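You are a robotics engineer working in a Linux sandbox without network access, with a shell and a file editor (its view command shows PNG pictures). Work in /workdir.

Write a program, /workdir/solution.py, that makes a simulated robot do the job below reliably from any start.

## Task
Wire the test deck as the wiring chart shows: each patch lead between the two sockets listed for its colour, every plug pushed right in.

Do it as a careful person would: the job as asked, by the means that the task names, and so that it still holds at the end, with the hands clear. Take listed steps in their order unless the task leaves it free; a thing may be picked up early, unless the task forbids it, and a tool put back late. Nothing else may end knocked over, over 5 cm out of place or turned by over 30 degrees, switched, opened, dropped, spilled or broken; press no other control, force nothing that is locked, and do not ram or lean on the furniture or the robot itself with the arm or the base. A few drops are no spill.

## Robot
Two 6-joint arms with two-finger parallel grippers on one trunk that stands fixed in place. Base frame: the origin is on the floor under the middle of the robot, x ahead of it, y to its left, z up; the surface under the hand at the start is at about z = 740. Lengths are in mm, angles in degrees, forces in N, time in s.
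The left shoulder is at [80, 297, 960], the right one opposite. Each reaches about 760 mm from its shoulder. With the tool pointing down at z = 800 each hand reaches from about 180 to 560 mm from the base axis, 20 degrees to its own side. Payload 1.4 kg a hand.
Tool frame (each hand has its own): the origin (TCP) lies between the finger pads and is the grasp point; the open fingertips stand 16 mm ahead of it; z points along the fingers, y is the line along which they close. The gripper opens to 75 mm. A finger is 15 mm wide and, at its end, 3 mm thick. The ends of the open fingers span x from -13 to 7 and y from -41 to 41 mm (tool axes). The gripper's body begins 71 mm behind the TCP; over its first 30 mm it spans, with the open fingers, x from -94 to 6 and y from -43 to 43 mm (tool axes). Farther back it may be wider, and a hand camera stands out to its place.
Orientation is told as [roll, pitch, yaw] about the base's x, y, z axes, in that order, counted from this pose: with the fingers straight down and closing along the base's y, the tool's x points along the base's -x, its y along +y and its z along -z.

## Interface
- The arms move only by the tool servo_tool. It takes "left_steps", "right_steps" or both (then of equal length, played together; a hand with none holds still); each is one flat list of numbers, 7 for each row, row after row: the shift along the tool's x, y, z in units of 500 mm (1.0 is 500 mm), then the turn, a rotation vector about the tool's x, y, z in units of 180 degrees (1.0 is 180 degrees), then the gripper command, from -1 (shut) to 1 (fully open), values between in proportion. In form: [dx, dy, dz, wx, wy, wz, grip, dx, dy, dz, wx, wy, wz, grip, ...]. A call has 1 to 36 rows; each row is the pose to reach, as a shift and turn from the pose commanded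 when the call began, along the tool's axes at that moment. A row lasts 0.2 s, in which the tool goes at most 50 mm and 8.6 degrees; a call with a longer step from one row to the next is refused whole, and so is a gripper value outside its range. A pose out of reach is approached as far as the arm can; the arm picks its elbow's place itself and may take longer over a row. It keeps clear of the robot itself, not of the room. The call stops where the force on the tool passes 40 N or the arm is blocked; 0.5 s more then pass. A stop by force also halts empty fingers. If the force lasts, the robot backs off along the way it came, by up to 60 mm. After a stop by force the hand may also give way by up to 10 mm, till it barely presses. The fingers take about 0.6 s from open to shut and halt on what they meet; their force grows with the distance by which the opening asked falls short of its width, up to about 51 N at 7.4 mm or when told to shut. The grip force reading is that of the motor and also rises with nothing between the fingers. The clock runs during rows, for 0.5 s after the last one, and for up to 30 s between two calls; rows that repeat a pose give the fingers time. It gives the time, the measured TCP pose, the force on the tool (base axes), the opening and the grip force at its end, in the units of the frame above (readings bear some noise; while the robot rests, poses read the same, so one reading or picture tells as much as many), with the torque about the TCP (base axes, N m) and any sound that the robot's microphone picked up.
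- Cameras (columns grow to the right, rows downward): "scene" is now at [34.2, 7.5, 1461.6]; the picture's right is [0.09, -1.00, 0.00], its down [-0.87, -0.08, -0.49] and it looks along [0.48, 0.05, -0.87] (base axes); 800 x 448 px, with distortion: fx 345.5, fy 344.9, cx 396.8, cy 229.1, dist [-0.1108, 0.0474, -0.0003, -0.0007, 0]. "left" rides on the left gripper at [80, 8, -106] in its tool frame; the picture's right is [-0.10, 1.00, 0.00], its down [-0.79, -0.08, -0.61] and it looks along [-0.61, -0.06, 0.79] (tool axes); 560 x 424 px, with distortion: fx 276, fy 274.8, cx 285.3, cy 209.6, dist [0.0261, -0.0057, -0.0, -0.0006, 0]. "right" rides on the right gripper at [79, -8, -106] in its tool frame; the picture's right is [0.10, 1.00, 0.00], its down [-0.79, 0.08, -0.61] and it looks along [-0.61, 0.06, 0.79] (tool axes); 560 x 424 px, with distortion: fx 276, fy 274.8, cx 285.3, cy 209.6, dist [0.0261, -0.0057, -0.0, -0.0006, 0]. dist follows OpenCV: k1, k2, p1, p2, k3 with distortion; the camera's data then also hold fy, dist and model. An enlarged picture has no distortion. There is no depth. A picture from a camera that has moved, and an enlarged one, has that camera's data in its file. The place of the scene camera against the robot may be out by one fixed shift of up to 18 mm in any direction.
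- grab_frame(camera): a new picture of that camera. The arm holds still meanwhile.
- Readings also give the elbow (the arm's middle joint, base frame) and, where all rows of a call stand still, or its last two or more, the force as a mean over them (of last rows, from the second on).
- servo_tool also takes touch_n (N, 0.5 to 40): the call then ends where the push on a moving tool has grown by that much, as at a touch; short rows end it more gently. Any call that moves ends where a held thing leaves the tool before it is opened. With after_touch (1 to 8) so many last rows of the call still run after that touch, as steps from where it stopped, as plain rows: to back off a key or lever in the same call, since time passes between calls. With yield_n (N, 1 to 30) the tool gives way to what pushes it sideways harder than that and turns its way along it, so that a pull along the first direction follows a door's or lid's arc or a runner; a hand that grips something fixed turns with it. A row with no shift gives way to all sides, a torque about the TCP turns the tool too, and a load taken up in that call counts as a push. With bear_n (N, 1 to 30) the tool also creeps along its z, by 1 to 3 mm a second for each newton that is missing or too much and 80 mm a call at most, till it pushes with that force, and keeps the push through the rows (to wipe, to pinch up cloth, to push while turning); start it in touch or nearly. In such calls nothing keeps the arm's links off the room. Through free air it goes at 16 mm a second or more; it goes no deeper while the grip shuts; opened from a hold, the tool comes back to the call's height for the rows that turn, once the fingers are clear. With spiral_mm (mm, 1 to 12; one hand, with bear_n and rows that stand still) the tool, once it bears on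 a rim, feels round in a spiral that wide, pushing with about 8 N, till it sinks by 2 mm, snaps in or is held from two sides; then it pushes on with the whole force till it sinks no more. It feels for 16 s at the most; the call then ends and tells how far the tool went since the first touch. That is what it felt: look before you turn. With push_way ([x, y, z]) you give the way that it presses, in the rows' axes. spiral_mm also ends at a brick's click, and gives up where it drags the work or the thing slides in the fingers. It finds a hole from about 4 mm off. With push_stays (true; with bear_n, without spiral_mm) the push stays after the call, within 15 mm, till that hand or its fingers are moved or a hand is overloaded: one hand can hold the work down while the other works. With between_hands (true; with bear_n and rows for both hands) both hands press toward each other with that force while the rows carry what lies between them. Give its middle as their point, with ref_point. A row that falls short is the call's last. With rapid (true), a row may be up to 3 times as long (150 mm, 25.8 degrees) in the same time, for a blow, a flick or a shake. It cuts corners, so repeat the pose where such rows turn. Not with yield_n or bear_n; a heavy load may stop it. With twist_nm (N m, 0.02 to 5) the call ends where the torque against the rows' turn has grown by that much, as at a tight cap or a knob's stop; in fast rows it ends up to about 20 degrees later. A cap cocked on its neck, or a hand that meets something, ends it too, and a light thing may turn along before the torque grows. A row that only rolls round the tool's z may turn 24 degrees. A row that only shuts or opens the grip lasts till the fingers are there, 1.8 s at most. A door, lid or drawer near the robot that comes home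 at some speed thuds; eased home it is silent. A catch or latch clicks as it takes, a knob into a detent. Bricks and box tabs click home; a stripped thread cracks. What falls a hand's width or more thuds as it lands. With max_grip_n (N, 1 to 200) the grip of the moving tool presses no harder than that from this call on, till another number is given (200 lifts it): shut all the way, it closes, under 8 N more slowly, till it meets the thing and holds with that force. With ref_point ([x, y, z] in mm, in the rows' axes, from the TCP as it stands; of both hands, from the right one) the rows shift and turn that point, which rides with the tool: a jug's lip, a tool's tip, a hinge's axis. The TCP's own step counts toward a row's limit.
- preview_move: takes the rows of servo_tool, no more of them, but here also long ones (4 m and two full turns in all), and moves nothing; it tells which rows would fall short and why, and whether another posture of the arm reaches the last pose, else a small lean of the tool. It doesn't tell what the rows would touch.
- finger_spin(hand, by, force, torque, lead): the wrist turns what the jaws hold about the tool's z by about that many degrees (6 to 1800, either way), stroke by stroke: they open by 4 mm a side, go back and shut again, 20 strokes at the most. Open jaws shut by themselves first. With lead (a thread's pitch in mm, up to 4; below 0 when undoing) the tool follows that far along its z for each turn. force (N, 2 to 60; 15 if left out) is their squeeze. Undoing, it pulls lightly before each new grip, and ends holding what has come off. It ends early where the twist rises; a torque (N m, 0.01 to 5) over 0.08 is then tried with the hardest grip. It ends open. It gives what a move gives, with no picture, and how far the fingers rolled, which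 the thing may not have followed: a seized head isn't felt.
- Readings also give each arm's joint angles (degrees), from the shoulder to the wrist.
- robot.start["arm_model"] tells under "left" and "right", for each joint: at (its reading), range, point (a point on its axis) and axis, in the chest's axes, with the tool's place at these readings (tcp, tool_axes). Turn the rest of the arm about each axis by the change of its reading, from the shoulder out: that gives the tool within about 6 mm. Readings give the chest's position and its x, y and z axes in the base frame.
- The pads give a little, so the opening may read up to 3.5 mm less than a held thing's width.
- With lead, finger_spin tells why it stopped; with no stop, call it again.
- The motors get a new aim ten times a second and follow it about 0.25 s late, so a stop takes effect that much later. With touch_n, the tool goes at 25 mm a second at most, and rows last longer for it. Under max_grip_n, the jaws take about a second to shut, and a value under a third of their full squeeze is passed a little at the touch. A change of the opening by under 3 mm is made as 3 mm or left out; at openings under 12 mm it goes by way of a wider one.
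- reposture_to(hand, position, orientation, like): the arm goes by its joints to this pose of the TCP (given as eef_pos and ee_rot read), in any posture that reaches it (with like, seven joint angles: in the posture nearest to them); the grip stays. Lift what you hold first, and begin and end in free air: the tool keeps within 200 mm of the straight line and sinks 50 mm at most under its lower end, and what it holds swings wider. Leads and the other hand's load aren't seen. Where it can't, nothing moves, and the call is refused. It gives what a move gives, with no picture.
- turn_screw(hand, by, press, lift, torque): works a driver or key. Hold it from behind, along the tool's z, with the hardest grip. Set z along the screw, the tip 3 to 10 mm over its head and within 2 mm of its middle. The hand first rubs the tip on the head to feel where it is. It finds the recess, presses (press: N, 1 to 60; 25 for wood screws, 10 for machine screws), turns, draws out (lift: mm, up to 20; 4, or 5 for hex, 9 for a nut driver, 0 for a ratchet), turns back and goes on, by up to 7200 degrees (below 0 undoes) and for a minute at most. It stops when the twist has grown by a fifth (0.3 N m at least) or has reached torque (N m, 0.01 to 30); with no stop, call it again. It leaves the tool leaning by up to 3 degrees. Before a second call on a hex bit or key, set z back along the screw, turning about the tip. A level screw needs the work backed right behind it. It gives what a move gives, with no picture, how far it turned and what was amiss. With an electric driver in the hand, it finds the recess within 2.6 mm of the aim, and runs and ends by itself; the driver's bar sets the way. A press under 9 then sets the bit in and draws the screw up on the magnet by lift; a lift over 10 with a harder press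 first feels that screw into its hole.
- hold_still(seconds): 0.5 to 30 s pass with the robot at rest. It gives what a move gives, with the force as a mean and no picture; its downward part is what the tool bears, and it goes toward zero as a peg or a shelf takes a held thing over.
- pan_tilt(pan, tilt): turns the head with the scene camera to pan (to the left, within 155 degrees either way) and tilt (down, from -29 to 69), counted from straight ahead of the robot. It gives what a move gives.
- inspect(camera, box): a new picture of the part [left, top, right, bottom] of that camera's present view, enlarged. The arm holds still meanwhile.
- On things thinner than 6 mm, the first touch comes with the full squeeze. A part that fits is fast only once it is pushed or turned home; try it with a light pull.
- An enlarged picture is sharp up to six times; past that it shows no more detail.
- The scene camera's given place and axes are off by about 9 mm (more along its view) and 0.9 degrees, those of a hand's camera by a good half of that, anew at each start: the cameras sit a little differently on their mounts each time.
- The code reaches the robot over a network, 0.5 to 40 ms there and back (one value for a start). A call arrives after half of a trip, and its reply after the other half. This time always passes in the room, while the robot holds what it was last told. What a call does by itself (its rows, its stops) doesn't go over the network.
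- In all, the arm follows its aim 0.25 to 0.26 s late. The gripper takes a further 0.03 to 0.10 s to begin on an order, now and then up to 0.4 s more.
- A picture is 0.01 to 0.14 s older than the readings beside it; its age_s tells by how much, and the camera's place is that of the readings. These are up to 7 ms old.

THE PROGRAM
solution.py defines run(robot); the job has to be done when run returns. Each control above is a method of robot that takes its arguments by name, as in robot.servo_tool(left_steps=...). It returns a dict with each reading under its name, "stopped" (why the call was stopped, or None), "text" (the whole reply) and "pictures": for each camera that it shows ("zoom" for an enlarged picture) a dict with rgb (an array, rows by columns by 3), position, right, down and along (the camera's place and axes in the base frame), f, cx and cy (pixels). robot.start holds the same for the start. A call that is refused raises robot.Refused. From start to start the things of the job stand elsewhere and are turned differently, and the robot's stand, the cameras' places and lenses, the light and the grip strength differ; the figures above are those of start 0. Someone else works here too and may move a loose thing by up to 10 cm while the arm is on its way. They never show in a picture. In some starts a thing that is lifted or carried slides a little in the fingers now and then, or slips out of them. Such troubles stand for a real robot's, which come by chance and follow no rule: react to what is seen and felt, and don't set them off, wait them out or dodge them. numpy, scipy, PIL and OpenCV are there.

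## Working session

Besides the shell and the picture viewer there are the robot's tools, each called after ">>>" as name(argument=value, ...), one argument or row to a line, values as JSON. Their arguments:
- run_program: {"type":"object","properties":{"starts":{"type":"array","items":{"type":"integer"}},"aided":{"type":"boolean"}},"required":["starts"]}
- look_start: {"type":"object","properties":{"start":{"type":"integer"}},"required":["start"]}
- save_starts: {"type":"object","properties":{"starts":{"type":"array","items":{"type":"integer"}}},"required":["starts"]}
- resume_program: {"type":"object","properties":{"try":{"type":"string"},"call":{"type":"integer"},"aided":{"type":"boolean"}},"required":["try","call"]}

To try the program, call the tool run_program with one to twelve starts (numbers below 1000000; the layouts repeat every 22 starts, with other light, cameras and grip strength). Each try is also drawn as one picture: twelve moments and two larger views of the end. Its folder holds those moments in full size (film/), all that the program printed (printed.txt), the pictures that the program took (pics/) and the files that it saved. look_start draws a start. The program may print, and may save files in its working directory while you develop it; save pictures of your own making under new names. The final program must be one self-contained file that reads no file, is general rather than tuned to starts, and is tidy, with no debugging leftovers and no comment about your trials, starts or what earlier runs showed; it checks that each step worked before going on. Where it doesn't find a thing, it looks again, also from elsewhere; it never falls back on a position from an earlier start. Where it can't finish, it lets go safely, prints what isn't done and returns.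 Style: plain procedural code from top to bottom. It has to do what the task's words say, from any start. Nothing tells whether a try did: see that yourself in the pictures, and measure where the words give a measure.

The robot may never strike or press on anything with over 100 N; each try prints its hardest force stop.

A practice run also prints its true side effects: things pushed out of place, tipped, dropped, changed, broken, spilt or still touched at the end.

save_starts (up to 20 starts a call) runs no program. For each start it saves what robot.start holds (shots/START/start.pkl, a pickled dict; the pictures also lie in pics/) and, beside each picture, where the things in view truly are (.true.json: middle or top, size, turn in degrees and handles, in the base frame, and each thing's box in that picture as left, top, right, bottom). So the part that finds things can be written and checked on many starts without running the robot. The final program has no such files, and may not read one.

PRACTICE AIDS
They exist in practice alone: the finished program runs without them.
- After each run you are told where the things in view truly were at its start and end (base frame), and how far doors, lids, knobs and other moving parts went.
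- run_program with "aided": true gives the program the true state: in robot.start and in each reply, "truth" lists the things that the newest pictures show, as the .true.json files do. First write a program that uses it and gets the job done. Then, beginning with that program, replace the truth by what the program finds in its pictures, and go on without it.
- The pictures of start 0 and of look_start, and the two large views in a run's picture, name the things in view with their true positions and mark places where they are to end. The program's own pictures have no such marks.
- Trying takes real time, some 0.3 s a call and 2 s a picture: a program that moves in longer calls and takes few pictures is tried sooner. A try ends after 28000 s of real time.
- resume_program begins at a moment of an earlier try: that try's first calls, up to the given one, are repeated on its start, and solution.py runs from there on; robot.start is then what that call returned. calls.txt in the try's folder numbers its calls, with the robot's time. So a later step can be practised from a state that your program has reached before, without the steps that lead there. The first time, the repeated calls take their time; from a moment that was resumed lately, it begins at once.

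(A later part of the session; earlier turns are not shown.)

```bash
cd /workdir && cat dev/p_base.py dev/p_plugs.py
```

```text
"""Wires the test deck with the patch leads as the wiring chart shows.

The plugs lie flat and have to go in upright. So a plug is gripped across its body, the other hand takes its pin and
turns it in that grip till it points down, and it is pushed home. Before the first plug of a lead goes in, the second
one is laid in front of the deck, where a hand can take it.
Lengths are in mm and angles in degrees. A pose is a position and a matrix whose columns are the tool's axes.
"""
from contextlib import suppress
from copy import copy
from functools import lru_cache
from itertools import product
from types import SimpleNamespace

import cv2
import numpy as np
from scipy.ndimage import map_coordinates
from scipy.optimize import least_squares, linear_sum_assignment
from scipy.spatial.transform import Rotation

SIDE = {"left": 1, "right": -1}
OTHER = {"left": "right", "right": "left"}
UP = np.array([0.0, 0.0, 1.0])
FINGERS_DOWN = np.diag([-1.0, 1.0, -1.0])
JOINT_LOW = np.array([-145, -85, 25, -85, 5, -115])
JOINT_HIGH = np.array([170, 115, 172, 85, 175, 115])

# The deck's frame has its origin on the top between the two rows of sockets, x to the rear and y to the left.
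TABLE_Z, DECK_Z = 740.0, 772.0
TABLE_FRONT, DECK_FRONT, DECK_REAR, DECK_HALF = -210.0, -87.0, 124.0, 180.0
SOCKETS = np.array([[50.0 if n < 8 else -50.0, (3.5 - n % 8) * 44, 0] for n in range(16)])

# A plug's measures from the middle of its body.
BODY_RADIUS, BODY_END, PIN_RADIUS, PIN_END = 6.0, 13.0, 2.0, 29.0
PIN_LENGTH = PIN_END - BODY_END

S = SimpleNamespace()


# ---------------------------------------------------------------- geometry

def turn(axis, degrees):
    c, s = np.cos(np.radians(degrees)), np.sin(np.radians(degrees))
    rows = {"x": [[1, 0, 0], [0, c, -s], [0, s, c]], "y": [[c, 0, s], [0, 1, 0], [-s, 0, c]], "z": [[c, -s, 0], [s, c, 0], [0, 0, 1]]}
    return np.array(rows[axis])


def spin(vector):
    return cv2.Rodrigues(np.radians(vector))[0]


def spin_between(start, end):
    """The rotation vector, in the start's axes, that leads from one set of axes to another."""
    return Rotation.from_matrix(start.T @ end).as_rotvec(degrees=True)


def facing(heading, lean=0.0, roll=0.0):
    """Tool axes with the fingers down, then tipped ahead by lean; the camera looks toward heading."""
    return turn("z", heading) @ turn("y", -lean) @ turn("x", roll) @ FINGERS_DOWN


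def bearing(vector):
    return np.degrees(np.arctan2(vector[1], vector[0]))


def length(vector):
    return np.linalg.norm(vector, axis=-1)


def ramp(value, low, high):
    return np.clip((value - low) / (high - low), 0, 1)


def on_deck(points):
    return S.deck_origin + np.asarray(points) @ S.deck_axes.T


def in_deck(points):
    return (points - S.deck_origin) @ S.deck_axes


# ---------------------------------------------------------------- pictures

def as_view(picture):
    axes = np.column_stack([picture["right"], picture["down"], picture["along"]])
    return {"rgb": picture["rgb"], "at": np.array(picture["position"], float), "axes": axes,
            "f": picture["f"], "centre": np.array([picture["cx"], picture["cy"]])}


def project(view, points):
    d = (points - view["at"]) @ view["axes"]
    return view["centre"] + view["f"] * d[..., :2] / np.maximum(d[..., 2:], 1.0)


def onto_level(view, pixels, z):
    xy = (pixels - view["centre"]) / view["f"]
    rays = np.concatenate([xy, np.ones_like(xy[..., :1])], -1) @ view["axes"].T
    return view["at"] + rays * (z - view["at"][2]) / rays[..., 2:]


def level_grid(x_range, y_range, z, step=1.0):
    """Points of a level plane, laid out as the robot sees them: x falls with the rows and y with the columns."""
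    x, y = np.meshgrid(np.arange(x_range[1], x_range[0], -step), np.arange(y_range[1], y_range[0], -step), indexing="ij")
    return np.dstack([x, y, np.full_like(x, z)])


def sample(views, grid):
    """The colours that the views show at the grid's points, and which of the points they show."""
    picture = np.zeros(grid.shape[:2] + (3,), np.float32)
    best = np.zeros(grid.shape[:2], np.float32)
    for view in views:
        u, v = np.moveaxis(project(view, grid).astype(np.float32), -1, 0)
        height, width = view["rgb"].shape[:2]
        inside = np.minimum(np.minimum(u, width - 1 - u), np.minimum(v, height - 1 - v))
        better = inside > best
        picture[better] = cv2.remap(view["rgb"], u, v, cv2.INTER_LINEAR)[better]
        best[better] = inside[better]
    return picture, best > 0


def grey(picture):
    return np.log(picture.astype(np.float32).mean(2) + 12)


def peaks(score, count, apart):
    score, found = score.astype(np.float32), []
    for _ in range(count):
        _, value, _, (col, row) = cv2.minMaxLoc(score)
        found.append((row, col, value))
        cv2.circle(score, (col, row), apart, -1e6, -1)
    return found


def summit(score):
    """The place of a score's peak, to a fraction of a pixel, and its height; 0 if it lies on the border."""
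    row, col, value = peaks(score, 1, 1)[0]
    if not (0 < row < score.shape[0] - 1 and 0 < col < score.shape[1] - 1):
        return np.zeros(2), 0
    lines = score[row - 1:row + 2, col], score[row, col - 1:col + 2]
    return np.array([row, col]) + [(a - c) / (2 * (a - 2 * b + c) - 1e-9) for a, b, c in lines], value


# ---------------------------------------------------------------- lying plugs

@lru_cache(40)
def plug_zones(heading, step):
    """Averaging weights for the parts of a lying plug in a level_grid picture; heading is the way of its pin."""
    reach = int(45 / step)
    x, y = -np.mgrid[-reach:reach + 1, -reach:reach + 1] * step
    c, s = np.cos(np.radians(heading)), np.sin(np.radians(heading))
    along, aside = c * x + s * y, abs(c * y - s * x)
    limits = {"body": (-12.5, 12.5, 0, 5.5), "flanks": (-12, 12, 8.5, 11), "front": (16, 26, 3.5, 6), "rear": (-26, -16, 5, 8),
              "pin": (16, 27, 0, 1), "beyond": (33, 42, 0, 2), "cone": (-21, -15, 0, 2), "cord": (-42, -26, 0, 4),
              "fingers": (-20, 10, 9, 20), "core": (-16, 16, 0, 1)}
    zones = {}
    for name, (start, end, inner, outer) in limits.items():
        mask = ramp(along, start - step, start) * ramp(along, end + step, end) * ramp(aside, inner - step, inner) * ramp(aside, outer + step, outer)
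        zones[name] = (mask / mask.sum()).astype(np.float32)
    return {**zones, "shape": zones["body"] - zones["flanks"] - 0.4 * zones["front"] - 0.4 * zones["rear"], "line": zones["core"] - zones["flanks"]}


def behind_chart(points):
    """How far the points lie within the chart's outline, were it a solid wedge; below 0 they are clear of it."""
    left, right = S.chart_corners
    along = (left - right) / length(left - right)
    offset = points - right
    deep = offset @ np.cross(along, UP) - 0.25 * offset[..., 2]
    return np.minimum(deep, np.minimum(offset @ along, length(left - right) - offset @ along))


def map_table(views, camera, colour, bounds, step=1.0):
    """Maps of the table within the bounds: where it is free, has the lead's colour, glints, or has anything lying on it."""
    grid = level_grid(*bounds, TABLE_Z + BODY_RADIUS, step)
    x, y, _ = np.moveaxis(in_deck(grid), -1, 0)
    picture, seen = sample(views, grid)
    picture /= S.white[camera]
    free = seen & ((x < DECK_FRONT) | (x > DECK_REAR) | (abs(y) > DECK_HALF)) & (behind_chart(grid) < 0) & (x > TABLE_FRONT)
    coarse = np.clip(cv2.resize(picture.mean(2), None, fx=step / 4, fy=step / 4, interpolation=cv2.INTER_AREA) * 120, 1, 255)
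    surround = cv2.resize(cv2.medianBlur(coarse.astype(np.uint8), 15), picture.shape[1::-1]) / 120
    share = (colour_share(picture, colour, surround) * seen).astype(np.float32)
    disc = cv2.getStructuringElement(cv2.MORPH_ELLIPSE, (int(3.5 / step) * 2 + 1,) * 2)
    cords = cv2.dilate(cv2.morphologyEx(share, cv2.MORPH_TOPHAT, disc), disc)
    glint = cv2.dilate(ramp(cv2.morphologyEx(picture.min(2), cv2.MORPH_TOPHAT, disc) / surround, 0.1, 0.4), np.ones((3, 3)))
    tint = np.log(cv2.blur(picture, (3, 3)) + 0.05)
    tint -= 0.7 * tint.mean(2, keepdims=True)
    things = ramp(length(tint - np.median(tint[free | ~free.any()], 0)), 0.25, 0.4).astype(np.float32)
    return SimpleNamespace(grid=grid, step=step, free=free, share=share, cords=cords, glint=glint, things=things)


def find_plugs(table, least=0.56):
    """Lying plugs, the likeliest first: the middle of the body, the way of the pin, and how crowded it is."""
    step = table.step
    reach, play = int(45 / step), int(4 / step)
    maps = [np.pad(m.astype(np.float32), reach + play) for m in (table.share, table.cords, table.glint, table.things)]
    rough = np.array([cv2.filter2D(table.share, -1, plug_zones(heading, step)["shape"]) for heading in range(0, 180, 12)])
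    found = []

    def match(row, col, heading):
        window = maps[0][row:row + 2 * (reach + play) + 1, col:col + 2 * (reach + play) + 1]
        down, right, value = peaks(cv2.matchTemplate(window, plug_zones(heading, step)["shape"], cv2.TM_CCORR), 1, 1)[0]
        return value, row + down, col + right, heading

    for row, col, value in peaks(rough.max(0) * table.free, 8, int(14 / step)):
        if value < 0.3:
            break
        value, row, col, axis = max(match(row, col, 12 * rough[:, row, col].argmax() + change) for change in range(-8, 9, 2))
        own, cord, shine, near = (m[row:row + 2 * reach + 1, col:col + 2 * reach + 1] for m in maps)
        for heading in (axis, axis + 180):
            z = plug_zones(heading, step)
            ends = (z["cord"] * cord + z["cone"] * own + z["pin"] * shine - z["beyond"] * np.maximum(own, cord)).sum()
            found.append(SimpleNamespace(score=value * (1 + ends) / 4, at=table.grid[0, 0] - step * np.array([row - play, col - play, 0]),
                                         way=heading, crowd=(z["fingers"] * near).sum()))
    plugs = []
    for plug in sorted(found, key=lambda plug: -plug.score):
        if all(length(plug.at - other.at) > 16 for other in plugs):
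            plugs.append(plug)
    log("   plugs", S.colour, " | ".join("%.2f %d,%d w%d c%.2f" % (p.score, p.at[0], p.at[1], p.way, p.crowd) for p in plugs[:3]))  #DBG
    return [plug for plug in plugs if plug.score > least]


def find_cords(table, least=0.5):
    """Straight pieces of cord, told as plugs are."""
    zones = [plug_zones(heading, table.step) for heading in range(0, 180, 12)]
    lines = np.array([cv2.filter2D(table.share, -1, zone["line"]) for zone in zones])
    crowd = cv2.blur(table.things * (1 - table.cords), (int(36 / table.step),) * 2)
    return [SimpleNamespace(at=table.grid[row, col], way=12 * lines[:, row, col].argmax(), crowd=crowd[row, col])
            for row, col, value in peaks(lines.max(0) * table.free, 10, int(20 / table.step)) if value > least]
```

```bash
cd /workdir && sed -n 1,300p dev/p_work.py
```

```text
# ---------------------------------------------------------------- picking up and laying out

STRIP = DECK_FRONT - 50
PICK_OPENING = 24
GRIP_POINT = np.array([1.5, 0, 10])
LEANS = range(-24, 37, 6)


def ready_pose(hand):
    return np.array([330, 390 * SIDE[hand], 980]), facing(0)


def clearance(position, axes):
    """How far the hand keeps from the deck, with what stands on it, and from the chart."""
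    points = position + HAND @ axes.T
    x, y, z = in_deck(points).T
    box = np.max([DECK_FRONT - x, x - DECK_REAR, abs(y) - DECK_HALF, z], 0)
    fittings = np.max([-58 - x, x - 115, abs(y) - 170, z - 38], 0)
    return (np.min([box, fittings, -behind_chart(points)], 0) - BULGE).min()


def grasp_pose(plan):
    axes = facing(plan.plug.way + plan.askew + (0 if plan.backward else 180), plan.lean, plan.roll)
    return plan.plug.at - axes @ (GRIP_POINT + [max(plan.lean - 12, 0) / 8, 0, abs(plan.lean) / 12 + abs(plan.roll) / 10]), axes


def is_direct(plan):
    """Whether the grasp lets the hand go on to plug in: it serves the socket and is upright, with the pin toward its camera."""
    return plan.hand in plan.takers and plan.lean <= 12 and not plan.backward


def grasp_cost(plan):
    position, axes = grasp_pose(plan)
    spare = min(room(plan.hand, position, axes), room(plan.hand, position - 70 * axes[:, 2], axes))
    clear = clearance(position, axes)
    if min(spare, clear) < 2:
        return np.inf
    failed = sum(2 + (plan.hand == old.hand and plan.lean == old.lean) for old in S.failed if length(plan.plug.at - old.plug.at) < 15)
    return (1.5 * max(9 - spare, 0) + 3 * max(10 - clear, 0) + 40 * (not is_direct(plan)) + 10 * plan.backward + 60 * plan.plug.crowd
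            + 0.02 * plan.lean ** 2 + 0.4 * abs(plan.roll) + 0.6 * abs(plan.askew) + 0.2 * max(-SIDE[plan.hand] * plan.plug.at[1] - 20, 0) + 12 * failed)


def plan_pick(plugs, takers, limit, finder=find_plugs):
    """The best way to take one of the plugs, or None. Fingers that come askew turn the plug as they close."""
    plans = [SimpleNamespace(plug=plug, hand=hand, lean=lean, roll=roll, askew=askew, backward=backward, takers=takers, finder=finder)
             for plug, hand, lean, roll, askew, backward in product(plugs, SIDE, LEANS, (-15, 0, 15), (-25, 0, 25), (False, True))]
    best = min(plans, key=grasp_cost, default=None)
    return best if best and grasp_cost(best) < limit else None


def above(hand, point, heading=None):
    """A pose at the point, or as near to it as the hand gets, with the fingers as upright as they can be."""
    point = np.array(point, float)
    for _ in range(40):
        out = outward(hand, point)
        for lean in range(0, 51, 10):
            axes = turn("z", out) @ turn("y", -lean) @ facing(0 if heading is None else np.clip((heading - out + 180) % 360 - 180, -100, 100))
            if room(hand, point, axes) > 6:
                return point, axes
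        point += 10 * np.sign(330 - length(point[:2] - [60, 300 * SIDE[hand]])) * turn("z", out)[:, 0]
    raise Setback(f"the {hand} hand can't get near {point.round()}")


def holds_plug(hand, least=9):
    return least < S.now[hand + "_opening"] < 12.5


def check_hold(hand, least=9):
    if not holds_plug(hand, least):
        raise Setback("its plug isn't between the fingers")


def pick(plan, colour):
    """Takes the planned plug or piece of cord, looking at it twice on the way down."""
    hand, (position, axes) = plan.hand, grasp_pose(plan)
    S.opening[hand] = 40
    path = [above(hand, [*(position - 70 * axes[:, 2])[:2], 940], bearing(-axes[:, 0])), (position - 70 * axes[:, 2], axes)]
    move({hand: path, OTHER[hand]: [ready_pose(OTHER[hand])]})
    for within, step, height in ((90, 1.0, 32), (55, 0.5, 14)):
        old = plan.plug
        seen = plan.finder(map_table([look(hand)], hand, colour, old.at[:2, None] + [-within, within], step), 0.35)
        seen = [new for new in seen if length(new.at - old.at) < within / 3 and abs(np.cos(np.radians(new.way - old.way))) > 0.8]
        if not seen:
            raise Setback("it wasn't where it had been seen")
        plan.plug = seen[0]
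        plan.backward ^= np.cos(np.radians(plan.plug.way - old.way)) < 0
        if height > 20:
            costs = {lean: min(grasp_cost(SimpleNamespace(**{**vars(plan), "lean": lean})), 500) for lean in LEANS}
            plan.lean = min(LEANS, key=lambda lean: costs[lean] + 0.3 * abs(lean - plan.lean))
        position, axes = grasp_pose(plan)
        S.opening[hand] = PICK_OPENING + abs(plan.askew) / 4 if height < 20 else 40
        move({hand: [(position - height * axes[:, 2], axes)]}, 20)
    settle(hand, position - 14 * axes[:, 2], axes, 4)
    shake(hand, [(position - height * axes[:, 2], axes) for height in (12, 9, 6, 4, 2, 0, -1, -1)], [2] * 7 + [0])
    log("   down", axes.T @ (pose(hand)[0] - position))  #DBG
    set_grip(hand, 0, max_grip_n=200)
    log("   grip", S.now[hand + "_opening"], S.now[hand + "_gripper_force"])  #DBG
    check_hold(hand, 9 if is_direct(plan) else 0.5)
    move({hand: [(position + 40 * UP, axes)]}, 20)


def rise(hand, z):
    position, axes = pose(hand)
    if position[2] < z - 20:
        move({hand: [(position + 20 * UP, axes), above(hand, [*position[:2], z], bearing(-axes[:, 0]))]}, 25)


def lay_out(hand, across, side, overhang):
    """Lifts the held plug till the other one hangs free, sets that one down and drags it along the deck's front.

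    It comes to lie this far across, with its pin toward that side; overhang is how far ahead of the hand it hangs.
    """
    rise(hand, 900)
    start = pose(hand)[0]
    x, y, _ = in_deck(start)
    path = [above(hand, [*start[:2], 1090], 0)]
    if abs(y) > DECK_HALF and x > DECK_FRONT:
        path.append(above(hand, on_deck([STRIP - overhang, np.sign(y) * max(abs(y), DECK_HALF + 100), 1090 - DECK_Z]), 0))
    setting = [above(hand, on_deck([STRIP - overhang, across + side * out, z - DECK_Z]), 0) for out, z in ((70, 1090), (60, 1040), (0, 990), (-195, 930))]
    move({hand: path + setting[:1] * 8}, 25)
    move({hand: setting[1:]}, 20)
    check_hold(hand, 0.5)


def put_down(hand, across, heading, z, drag=0):
    """Opens the hand at this height in front of the deck and lifts it clear. It comes down from drag mm farther to the left."""
    way = (drag, 880), (drag / 3, z), (0, z)
    move({hand: [above(hand, on_deck([STRIP, across + aside, height - DECK_Z]), heading) for aside, height in way]}, 20)
    set_grip(hand, PICK_OPENING)
    rise(hand, 950)


# ---------------------------------------------------------------- turning the plug upright

HOLDS = np.array([[0, 0, 5.5, slant, 0] for slant in (12, 20, 28, 36)])


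def meeting_pose(holder, across):
    """A nearly level pose in front of the deck, at which the other hand gets all around the held plug."""
    side = SIDE[holder]
    out = np.clip(side * across, -60, 180)
    return np.array([340, out * side, 930]), facing((8 + out / 10) * side, out / 20 - 12, -62 * side)


def helper_axes(holder, axes, slant, roll, skew):
    """The other hand's axes: it comes from the side of a held plug of this slant, and skew turns it toward the pin's tip."""
    side = SIDE[holder]
    return axes @ turn("y", slant) @ turn("z", roll * side) @ np.array([[0, side, 0], [0, 0, side], [1, 0, 0]]) @ turn("y", -skew)


def show_plug(holder):
    """Takes the other hand's camera to the held plug's side and gives what it sees."""
    position, axes = pose(holder)
    own = helper_axes(holder, axes, -30, 20, -20)
    move({OTHER[holder]: [(position + axes @ PIVOT - own @ [10, 0, 80], own)]})
    return see_from_side(holder)


def turn_by_pin(holder, plug, shift, hold):
    """The other hand takes the pin and turns the plug in the holder's loosened grip, till it is held as wanted."""
    helper, (position, axes), (front, way) = OTHER[holder], pose(holder), plug_axes(plug)
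    slant = min(plug[3], 98)
    own = helper_axes(holder, axes, slant, 0, 42)
    other = position + axes @ (front + 4 * way - shift) - own @ [-10, 0, 10]
    move({helper: [(other - 50 * own[:, 2], own)]})
    try:
        move({helper: [(other, own)]}, 15)
        settle(helper, other, own, 2.5)
        set_grip(helper, 0, max_grip_n=200)
        log("   pin", S.now[helper + "_opening"], own.T @ (pose(helper)[0] - other))  #DBG
        held_snap(holder, "pin")  #DBG
        if S.now[helper + "_opening"] < 1.2:
            return
        off = turn("y", plug[3]) @ (plug - hold)[:3]
        if abs(off[0]) > 5 or abs(off[2]) > 4:
            set_grip(holder, 20)
            move({holder: [(position + axes @ off, axes)]}, 10)
            settle(holder, position + axes @ off, axes, 2)
            set_grip(holder, 0, max_grip_n=200)
            log("   regrip", off, S.now[holder + "_opening"])  #DBG
            off = np.zeros(3)
        set_grip(holder, 0, max_grip_n=6)
        (position, axes), (other, own) = pose(holder), pose(helper)
        centre = position + axes @ (PIVOT + [0, 0, off[2]] - shift)
        turns = [spin(angle * axes[:, 1]) for angle in np.linspace(0, hold[3] - 2 - slant, 10)[1:]]
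        move({helper: [(centre + by @ (other - centre), by @ own) for by in turns]}, 15)
        log("   turned", S.now[helper + "_opening"], S.now[holder + "_opening"], S.now[holder + "_gripper_force"], S.now[helper + "_contact_force"], spin_between(pose(helper)[1], turns[-1] @ own))  #DBG
        held_snap(holder, "turned")  #DBG
    finally:
        set_grip(holder, 0, max_grip_n=200)
        set_grip(helper, PICK_OPENING)
        other, own = pose(helper)
        move({helper: [(other - 50 * own[:, 2], own)]}, 25)


def turn_upright(holder, across, hold):
    """Brings the held plug near to the wanted hold, with its pin roughly along the fingers; gives how it is then held."""
    helper = OTHER[holder]
    rise(holder, 890)
    move({holder: [meeting_pose(holder, across)]}, 25)
    check_hold(holder)
    S.opening[helper] = PICK_OPENING
    try:
        for attempt in range(4):
            plug, shift = show_plug(holder)
            if (abs(plug - hold) < [5, 1, 5.5, 14, 1]).all() and plug[3] > 1.2 * hold[3] - 14:
                return plug
            if attempt == 3:
                raise Setback("its plug couldn't be turned upright")
            turn_by_pin(holder, plug, shift, hold)
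            check_hold(holder)
    finally:
        move({helper: [ready_pose(helper)]})


# ---------------------------------------------------------------- plugging in

def pin_tip(plug):
    front, way = plug_axes(plug)
    return front + PIN_LENGTH * way


def socket_pose(plug, heading, top, gap):
    """The tool's pose that has the held plug upright with its pin's tip this far over the socket's top."""
    axes = facing(heading, plug[3])
    axes = spin(np.degrees(np.cross(axes @ plug_axes(plug)[1], -UP))) @ axes
    return top + gap * UP - axes @ pin_tip(plug), axes


def socket_heading(hand, plug, socket, wish, tried=()):
    """The merit of the hand's best heading at a socket, and that heading: comfortable, near to the wish and unlike those tried."""
    def merit(heading):
        spare = min(room(hand, *socket_pose(plug, heading, on_deck(SOCKETS[socket]), gap)) for gap in (-PIN_LENGTH, 40))
        return min(spare, 11) - 0.05 * abs(heading - wish) - sum(0.12 * max(50 - abs(heading - old), 0) for old in tried)

    return max((merit(heading), heading) for heading in range(-100, 101, 10))


def socket_hold(hand, socket, wish):
    """How the hand should hold a plug for this socket: the more slanted, the farther it reaches."""
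    return max(HOLDS, key=lambda hold: socket_heading(hand, hold, socket, wish)[0] - 0.1 * hold[3])


def socket_seen(hand, socket):
    """Where the socket's top lies by the hand's camera, in the terms of the arm's own readings; by these alone if it is covered."""
    guess = look(hand)
    seen = register(guess, S.deck_print, MARKS, (12, 5, 3), (8, 3), 2) or guess
    top = guess["at"] + guess["axes"] @ seen["axes"].T @ (on_deck(SOCKETS[socket]) - seen["at"])
    log("   socket", seen.get("matched", 0), top - on_deck(SOCKETS[socket]), spin_between(guess["axes"], seen["axes"]))  #DBG
    dump("deck_%04d_%s" % (S.robot.n, S.colour), {**seen, "rgb": cv2.imencode(".jpg", seen["rgb"], [1, 97])[1], "socket": socket, "deck": (S.deck_origin, S.deck_axes)})  #DBG
    return top


def tip_offset(hand, plug, top):
    position, axes = pose(hand)
    return position + axes @ pin_tip(plug) - top


def find_hole(hand, plug, heading, top, sunk):
    """Lowers the pin onto the socket and, unless it sinks this deep, rubs it about in a spiral till it drops in.

    The pin reaches a little farther than it looks. The soft arm gives way outward as far as upward, so the aim goes
    inward as it presses down.
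    """
    top, inward = top - 0.8 * turn("z", heading)[:, 0], -turn("z", outward(hand, top))[:, 0]
    settle(hand, *socket_pose(plug, heading, top, 4), 1.5)
    log("   aim", tip_offset(hand, plug, top) @ turn("z", heading), heading, outward(hand, top))  #DBG
    gaps = [*np.linspace(4, -7, 13), -7]
    shake(hand, [socket_pose(plug, heading, top + (0.5 + 0.7 * max(0.7 - gap, 0)) * inward, gap) for gap in gaps], [2.3] * 13 + [0])
    rim = tip_offset(hand, plug, top)[2]
    log("   in", tip_offset(hand, plug, top) @ turn("z", heading), S.now[hand + "_contact_force"])  #DBG
    for inner, outer in ((0.5, 3.5), (2.5, 5.5)):
        if tip_offset(hand, plug, top)[2] < max(sunk, rim - 2):
            return
        spiral = [radius * turn("z", 37 * n)[:, 0] for n, radius in enumerate(np.linspace(inner, outer, 33))] + [0, 0]
        shake(hand, [socket_pose(plug, heading, top + 5.5 * inward + shift, rim - 6) for shift in spiral], [2.5] * 34 + [0])
        log("   feel", tip_offset(hand, plug, top) @ turn("z", heading), S.now[hand + "_contact_force"])  #DBG


def press(hand, plug, force, rock=False):
    """Pushes along the held plug's pin, or pulls for a force below 0; rocking and twisting frees a pin that binds. Tells of a snap."""
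    way = plug_axes(plug)[1]
    rocking = [4 * turn("z", 2 * angle)[:, 0] + 10 * np.sin(np.radians(angle)) * way for angle in np.linspace(0, 360, 17)]
    turns = rocking + [np.zeros(3)] * 2 if rock else [np.zeros(3)] * (11 if force > 0 else 7)
    play({hand: [(np.zeros(3), angle) for angle in turns]}, bear_n=abs(force), push_way=(np.sign(force) * way).tolist(),
         ref_point=(pin_tip(plug) - 6 * way).tolist())
    log("   push" if force > 0 else "   pull", abs(force), tip_offset(hand, plug, S.top), S.now[hand + "_contact_force"], S.now.get("heard"))  #DBG
    return "snap" in S.now.get("heard", "")


def push_home(hand, plug, top, firm):
    """Pushes the pin in, unless it has missed the hole, and tells whether it snapped home.

    Light rocking frees a pin that binds. A cord that is caught under the plug gives way only to firm rocking.
    """
    S.top = top  #DBG
    snapped = press(hand, plug, 14)
    for force, rock in [(23, False), (10, True), (23, False), (14, True), (27, False), (20, True)] + [(30, True)] * 2 * firm:
```

```bash
cd /workdir && sed -n 300,600p dev/p_work.py; cat dev/p_run.py
```

```text
    for force, rock in [(23, False), (10, True), (23, False), (14, True), (27, False), (20, True)] + [(30, True)] * 2 * firm:
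        offset = tip_offset(hand, plug, top)
        if snapped or offset[2] > -7 or length(offset[:2]) > 8:
            break
        if rock: true_z(hand, "stage")  #DBG
        snapped = press(hand, plug, force, rock)
    if not snapped: true_z(hand, "stuck")  #DBG
    return press(hand, plug, 2) or snapped


def pull_out(hand, plug, top):
    """Draws the held plug's pin out of its socket with the least force that does it."""
    S.top = top  #DBG
    for force, rock in ((8, False), (14, False), (20, False), (26, False), (30, False), (28, True), (28, True)):
        if tip_offset(hand, plug, top)[2] < -7:
            press(hand, plug, -force, rock)
    if tip_offset(hand, plug, top)[2] < -7:
        press(hand, plug, -2)
        raise Setback("its plug is stuck")


def sweep(hand, plug, heading, top):
    """Circles the socket with the pin to push aside any cord that lies across it."""
    circle = [top + min(angle / 20, 18) * turn("z", angle)[:, 0] for angle in range(0, 751, 30)]
    move({hand: [socket_pose(plug, heading, point, 1.5) for point in circle] + [socket_pose(plug, heading, top, 5)]}, 10)


def leaving(hand, position, axes):
    """The open hand's way from a seated plug, clear of its cord."""
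    near = [(position + 25 * UP, axes), (position + 70 * UP + 30 * axes[:, 0], axes)]
    return [goal for goal in near if room(hand, *goal) > 0] + [above(hand, position + 170 * UP + 50 * axes[:, 0], bearing(-axes[:, 0]))]


def insert(hand, plug, socket, heading, height, attempt):
    """Puts the held plug into the socket, coming in at this height; tells whether it went home."""
    top = on_deck(SOCKETS[socket])
    height = max(gap for gap in range(22, height + 1, 10) if gap == 22 or room(hand, *socket_pose(plug, heading, top, gap)) > 2)
    move({hand: [socket_pose(plug, heading, top, height)]}, 25)
    for sunk in (-1.5, -3.3):
        move({hand: [socket_pose(plug, heading, top, 22)]}, 20)
        check_hold(hand)
        top, plug = socket_seen(hand, socket), see_from_behind(hand, plug)
        move({hand: [socket_pose(plug, heading, top, 7)]}, 15)
        if attempt:
            sweep(hand, plug, heading, top)
        find_hole(hand, plug, heading, top, sunk)
        S.unsure.add(socket)
        home, entered = push_home(hand, plug, top, attempt == 3), tip_offset(hand, plug, top)[2] < -7
        if not home:
            pull_out(hand, plug, top)
        S.unsure.remove(socket)
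        if home:
            return True
        if entered:
            break
    move({hand: [socket_pose(plug, heading, top, max(height, 32))]}, 15)
    return False


def plug_in(hand, socket, across, wish, height):
    """Turns the held plug upright, plugs it in and lets go. Each new attempt comes with the hand, and so the cord, turned otherwise."""
    hold, tried = socket_hold(hand, socket, wish), []
    for attempt in range(4):
        plug = turn_upright(hand, across, hold)
        tried.append(socket_heading(hand, plug, socket, wish, tried)[1])
        if insert(hand, plug, socket, tried[-1], height, attempt):
            S.seated.add(socket)
            set_grip(hand, PICK_OPENING)
            log("   open", S.now[hand + "_contact_force"])  #DBG
            true_z(hand, "seat")  #DBG
            move({hand: leaving(hand, *pose(hand))}, 30)
            return
    raise Setback(f"its plug didn't go home in socket {socket + 1}")


def unplug(hand, socket):
    """Takes a plug out of its socket again."""
    wish = outward(hand, on_deck(SOCKETS[socket])) / 2
    hold = socket_hold(hand, socket, wish)
    heading = socket_heading(hand, hold, socket, wish)[1]
    S.opening[hand] = PICK_OPENING + 6
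    move({hand: leaving(hand, *socket_pose(hold, heading, on_deck(SOCKETS[socket]), -PIN_LENGTH - 10))[::-1][:2]}, 30)
    top = socket_seen(hand, socket)
    position, axes = socket_pose(hold, heading, top, -PIN_LENGTH)
    move({hand: [(position + 12 * UP + 25 * axes[:, 0], axes), (position + 2 * UP, axes)]}, 15)
    settle(hand, position, axes, 2)
    set_grip(hand, 0, max_grip_n=200)
    log("   regrip", tip_offset(hand, hold, top), S.now[hand + "_opening"])  #DBG
    if not holds_plug(hand):
        S.unsure.discard(socket)
        set_grip(hand, PICK_OPENING)
        raise Setback(f"no plug could be gripped in socket {socket + 1}")
    S.seated.discard(socket)
    S.unsure.add(socket)
    pull_out(hand, hold, top)
    S.unsure.remove(socket)


# ---------------------------------------------------------------- the job

TABLE_RANGE = (170, 760), (-560, 660)
TIME_LIMIT = 9000
TIME_LIMIT = 2900  #DBG


def front_views():
    """The scene camera's views of the table's front part, and that part's bounds."""
    move({hand: [ready_pose(hand)] for hand in SIDE})
    front = on_deck([[x, y, TABLE_Z - DECK_Z] for x in (-250, 20) for y in (-400, 400)])
    return scene_views(front, 3, 1), np.percentile(front[:, :2], (0, 100), 0).T


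def table_maps(colour):
    """Maps of the table, each from a further search: the front by the scene camera, all of it, and its sides by the hands' cameras."""
    views, bounds = front_views()
    overview("f_%04d_%s" % (S.robot.n, colour))  #DBG
    yield map_table(views, "scene", colour, bounds)
    move({hand: [rest_pose(hand)] for hand in SIDE})
    yield map_table(table_views(), "scene", colour, TABLE_RANGE)
    for hand, side in SIDE.items():
        views = []
        for x, y in ((230, 60), (250, 380), (450, 380)):
            move({hand: [above(hand, [x, y * side, 950], 0)]})
            views.append(look(hand))
        move({hand: [ready_pose(hand)]})
        yield map_table(views, hand, colour, TABLE_RANGE)


def hands_for(socket):
    """The hands that reach a socket well, the nearer one first."""
    top = on_deck(SOCKETS[socket])
    near, far = ("left", "right") if top[1] > 0 else ("right", "left")
    return [near] + [far] * bool(abs(top[1]) < 70 and socket_heading(far, HOLDS[1], socket, outward(far, top) / 2)[0] > 10)


def resting_place(socket, taker):
    """How far across the deck the loose plug of a lead should lie while its other plug is in this socket."""
    row, across, _ = SOCKETS[socket]
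    return np.clip(across + SIDE[taker] * (100 if row > 0 else 175), -285, 285)


def take_loose_lead(colour, takers):
    """Picks up a lead that isn't plugged in anywhere, by a plug or else by its cord; gives the plan that it followed."""
    tables = []
    for table in table_maps(colour):
        tables.append(table)
        plugs = find_plugs(table)[:2]
        plan = plan_pick(plugs, takers, 110 if len(plugs) + len(tables) > 2 else 40)
        if plan:
            break
    else:
        plan = plan_pick([cord for table in tables[1:] for cord in find_cords(table)], [], 200, find_cords)
    if plan is None:
        raise Setback("no part of it was found where a hand can take it")
    return take(plan, colour)


def take(plan, colour):
    """Picks as planned, and keeps the plan in mind if that fails."""
    log(colour, "t=%d" % S.now["time_s"], "#%d" % S.robot.n, plan.hand, plan.lean, str(plan.roll) + ('a%d' % plan.askew if plan.askew else ''), plan.backward, is_direct(plan), plan.finder.__name__, "cost", grasp_cost(plan), in_deck(plan.plug.at)[:2], plan.plug.way)  #DBG
    planned = copy(plan)
    try:
        pick(plan, colour)
    except Setback:
        S.failed.append(planned)
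        raise
    return plan


def plug_first(hand, colour, socket, tries):
    """Lays the held lead out so that its other plug can be taken later, and plugs the held one in."""
    takers = hands_for(sum(S.wiring[colour]) - socket)
    taker = hand if hand in takers else takers[0]
    aside, nearer = ((0, 0), (0, 0), (30, 8), (-25, -10), (55, 0))[tries % 5]
    lay_out(hand, resting_place(socket, taker) + SIDE[taker] * aside, SIDE[taker], 40 + nearer + 12 * ramp(S.deck_origin[0], 380, 420))
    rear = SOCKETS[socket][0] > 0
    plug_in(hand, socket, on_deck(SOCKETS[socket])[1], (70 if rear else 35) * SIDE[taker], 22 if rear and not S.seated else 62)


def replug(colour, socket, tries):
    """Takes a plug out and puts it in again; a lead whose other end is loose is laid out anew."""
    log(colour, "t=%d" % S.now["time_s"], "#%d" % S.robot.n, "UNPLUG")  #DBG
    other = sum(S.wiring[colour]) - socket
    hand = min(hands_for(socket), key=lambda hand: (hand not in hands_for(other), -SIDE[hand] * SOCKETS[socket][1]))
    unplug(hand, socket)
    if other in S.seated:
        plug_in(hand, socket, on_deck(SOCKETS[other])[1], 60 * SIDE[hand], 112)
    else:
        plug_first(hand, colour, socket, tries)


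def lay_down(hand, taker, overhang, z=768):
    """Lays the held lead along the deck's front for the taker, and stretches it so that no slack hangs over the table's edge."""
    side = SIDE[taker]
    across = side * (180 if hand == taker else 50) - S.deck_origin[1]
    lay_out(hand, across, side, overhang)
    put_down(hand, across - 335 * side, (-90 if overhang < 0 else 90) * side, z, 85 * side)


def begin_lead(colour, tries):
    """Plugs one end of a loose lead in, front row first, or else lays the lead out for a hand that can do so."""
    sockets = S.wiring[colour]
    takers = [hand for hand in hands_for(sockets[0]) if hand in hands_for(sockets[1])] or list(SIDE)
    plan = take_loose_lead(colour, takers)
    hand = plan.hand
    if is_direct(plan):
        plug_first(hand, colour, min(sockets, key=lambda n: (SOCKETS[n][0], -SIDE[hand] * SOCKETS[n][1])), tries)
    else:
        lay_down(hand, hand if hand in takers else OTHER[hand], 0 if plan.finder is find_cords else -40 if plan.backward else 40)


def end_lead(colour, tries):
    """Plugs the loose end of a lead in. Where that can't be taken, the other end comes out again to lay the lead out anew."""
    first, second = sorted(S.wiring[colour], key=lambda n: n not in S.seated)
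    anchor, takers = on_deck(SOCKETS[first]), hands_for(second)
    plan = plan_pick([plug for plug in find_plugs(next(table_maps(colour)), 0.46)[:2] if length(plug.at - anchor) < 300], takers, 90)
    if plan is None:
        replug(colour, first, tries)
    elif is_direct(take(plan, colour)):
        # The slack bulges to the side where the plug lay. A hand that is turned that way keeps it off the socket.
        side = np.sign(anchor + plan.plug.at - 2 * on_deck(SOCKETS[second]))[1]
        plug_in(plan.hand, second, anchor[1], 60 * side, 112)
    else:
        taker = plan.hand if plan.hand in takers else takers[0]
        rise(plan.hand, 860)
        way = (90 + 25 * (tries % 3)) * SIDE[taker]
        put_down(plan.hand, resting_place(first, taker), way if plan.backward else way + 180, 768)


def let_go(colour):
    """After a setback: lays down what a hand still holds, unless it sticks in a socket, and takes both hands up and aside."""
    anchors = S.seated & set(S.wiring[colour])
    for hand in sorted(SIDE, key=S.opening.get, reverse=True):
        with suppress(Setback):
            if S.opening[hand] == 0 and S.now[hand + "_opening"] > 0.5 and not S.unsure & set(S.wiring[colour]):
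                if anchors:
                    rise(hand, 900)
                    put_down(hand, resting_place(min(anchors), hand), -90 * SIDE[hand], 792)
                else:
                    lay_down(hand, hand, 20, 792)
        with suppress(Setback):
            set_grip(hand, PICK_OPENING)
            rise(hand, 970)
        with suppress(Setback):
            move({hand: [ready_pose(hand)]})


def wire(colour):
    for tries in range(8):
        seated, unsure = len(S.seated & set(S.wiring[colour])), S.unsure & set(S.wiring[colour])
        if seated == 2 or S.now["time_s"] > TIME_LIMIT:
            return
        S.colour = colour  #DBG
        save_state("st_%s_%d" % (colour, S.robot.n))  #DBG
        try:
            if unsure:
                replug(colour, min(unsure), tries)
            elif seated:
                end_lead(colour, tries)
            else:
                begin_lead(colour, tries)
        except Setback as setback:
            log("SETBACK", colour, "#%d" % S.robot.n, setback)  #DBG
            let_go(colour)


def lead_order():
    """The leads within the rear row first and those within the front row last.

    The others go side by side from the outside inward, since a lead's slack comes to lie outward of its rear socket.
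    """
    def rank(colour):
        sockets = SOCKETS[list(S.wiring[colour])]
        across = sockets[sockets[:, 0].argmax(), 1]
        return -sockets[:, 0].sum(), across < 0, -abs(across)

    return sorted(S.wiring, key=rank)


def next_lead(colours):
    """The first of these leads, or one soon after it if another one lies where its loose plug would be laid."""
    views = front_views()[0]
    for colour in colours[:3]:
        first, second = sorted(S.wiring[colour], reverse=True)
        place = on_deck([STRIP, resting_place(first, hands_for(second)[0]), 0])[:2, None] + [[-35, 45], [-50, 50]]
        log("   place", colour, {other[:3]: int(map_table(views, "scene", other, place).share.sum()) for other in colours if other != colour})  #DBG
        if all(map_table(views, "scene", other, place).share.sum() < 200 for other in colours if other != colour):
            return colour
    return colours[0]


def empty_sockets():
    """The sockets that look as they did before any plug was in."""
    move({hand: [ready_pose(hand)] for hand in SIDE})
    picture = grey(sample([deck_view()], on_deck(PRINT_GRID))[0])
    likeness = []
    for row, col in np.round((PRINT_GRID[0, 0, :2] - SOCKETS[:, :2]) / PRINT_STEP).astype(int):
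        likeness.append(cv2.matchTemplate(picture[row - 24:row + 24, col - 24:col + 24], S.deck_print[row - 20:row + 20, col - 20:col + 20], cv2.TM_CCOEFF_NORMED).max())
    log("   likeness", " ".join("%d%s" % (100 * x, "*" * (n in S.seated)) for n, x in enumerate(likeness)))  #DBG
    return set(np.flatnonzero(np.array(likeness) > 0.9))


def run(robot):
    S.robot, S.now, S.white, S.mount = robot, robot.start, {}, {}
    S.seated, S.unsure, S.failed = set(), set(), []
    S.robot, S.t0 = Counted(robot), time.time()  #DBG
    S.errors, S.base = dict.fromkeys(SIDE, USUAL_ERRORS), np.zeros(4)
    S.opening, S.lag = dict.fromkeys(SIDE, 75), dict.fromkeys(SIDE, np.zeros(6))
    for tilt in (58, 52, 64):
        with suppress(Setback):
            move({hand: [rest_pose(hand)] for hand in SIDE})
            if survey(tilt) and calibrate():
                break
    else:
        print("Nothing is wired: the deck or its chart couldn't be made out.")
        return
    log("calls", S.robot.n, time.time() - S.t0, "deck", S.deck_origin, bearing(S.deck_axes[:, 0]))  #DBG
    for _ in range(3):
        if _: break  #DBG
        colours = [colour for colour in lead_order() if not S.seated >= set(S.wiring[colour])]
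        while colours:
            colour = colours[0]
            with suppress(Setback):
                colour = next_lead(colours)
            colours.remove(colour)
            wire(colour)
            with suppress(Setback):
                S.seated -= empty_sockets()
            overview("o_%04d_%s" % (S.robot.n, colour))  #DBG
    log("END", "calls", S.robot.n, time.time() - S.t0, "missing", sorted(n + 1 for n in set(range(16)) - S.seated))  #DBG
    for colour, sockets in S.wiring.items():
        for socket in set(sockets) - S.seated:
            print(f"Not done: the {colour} lead isn't in socket {socket + 1}.")
```

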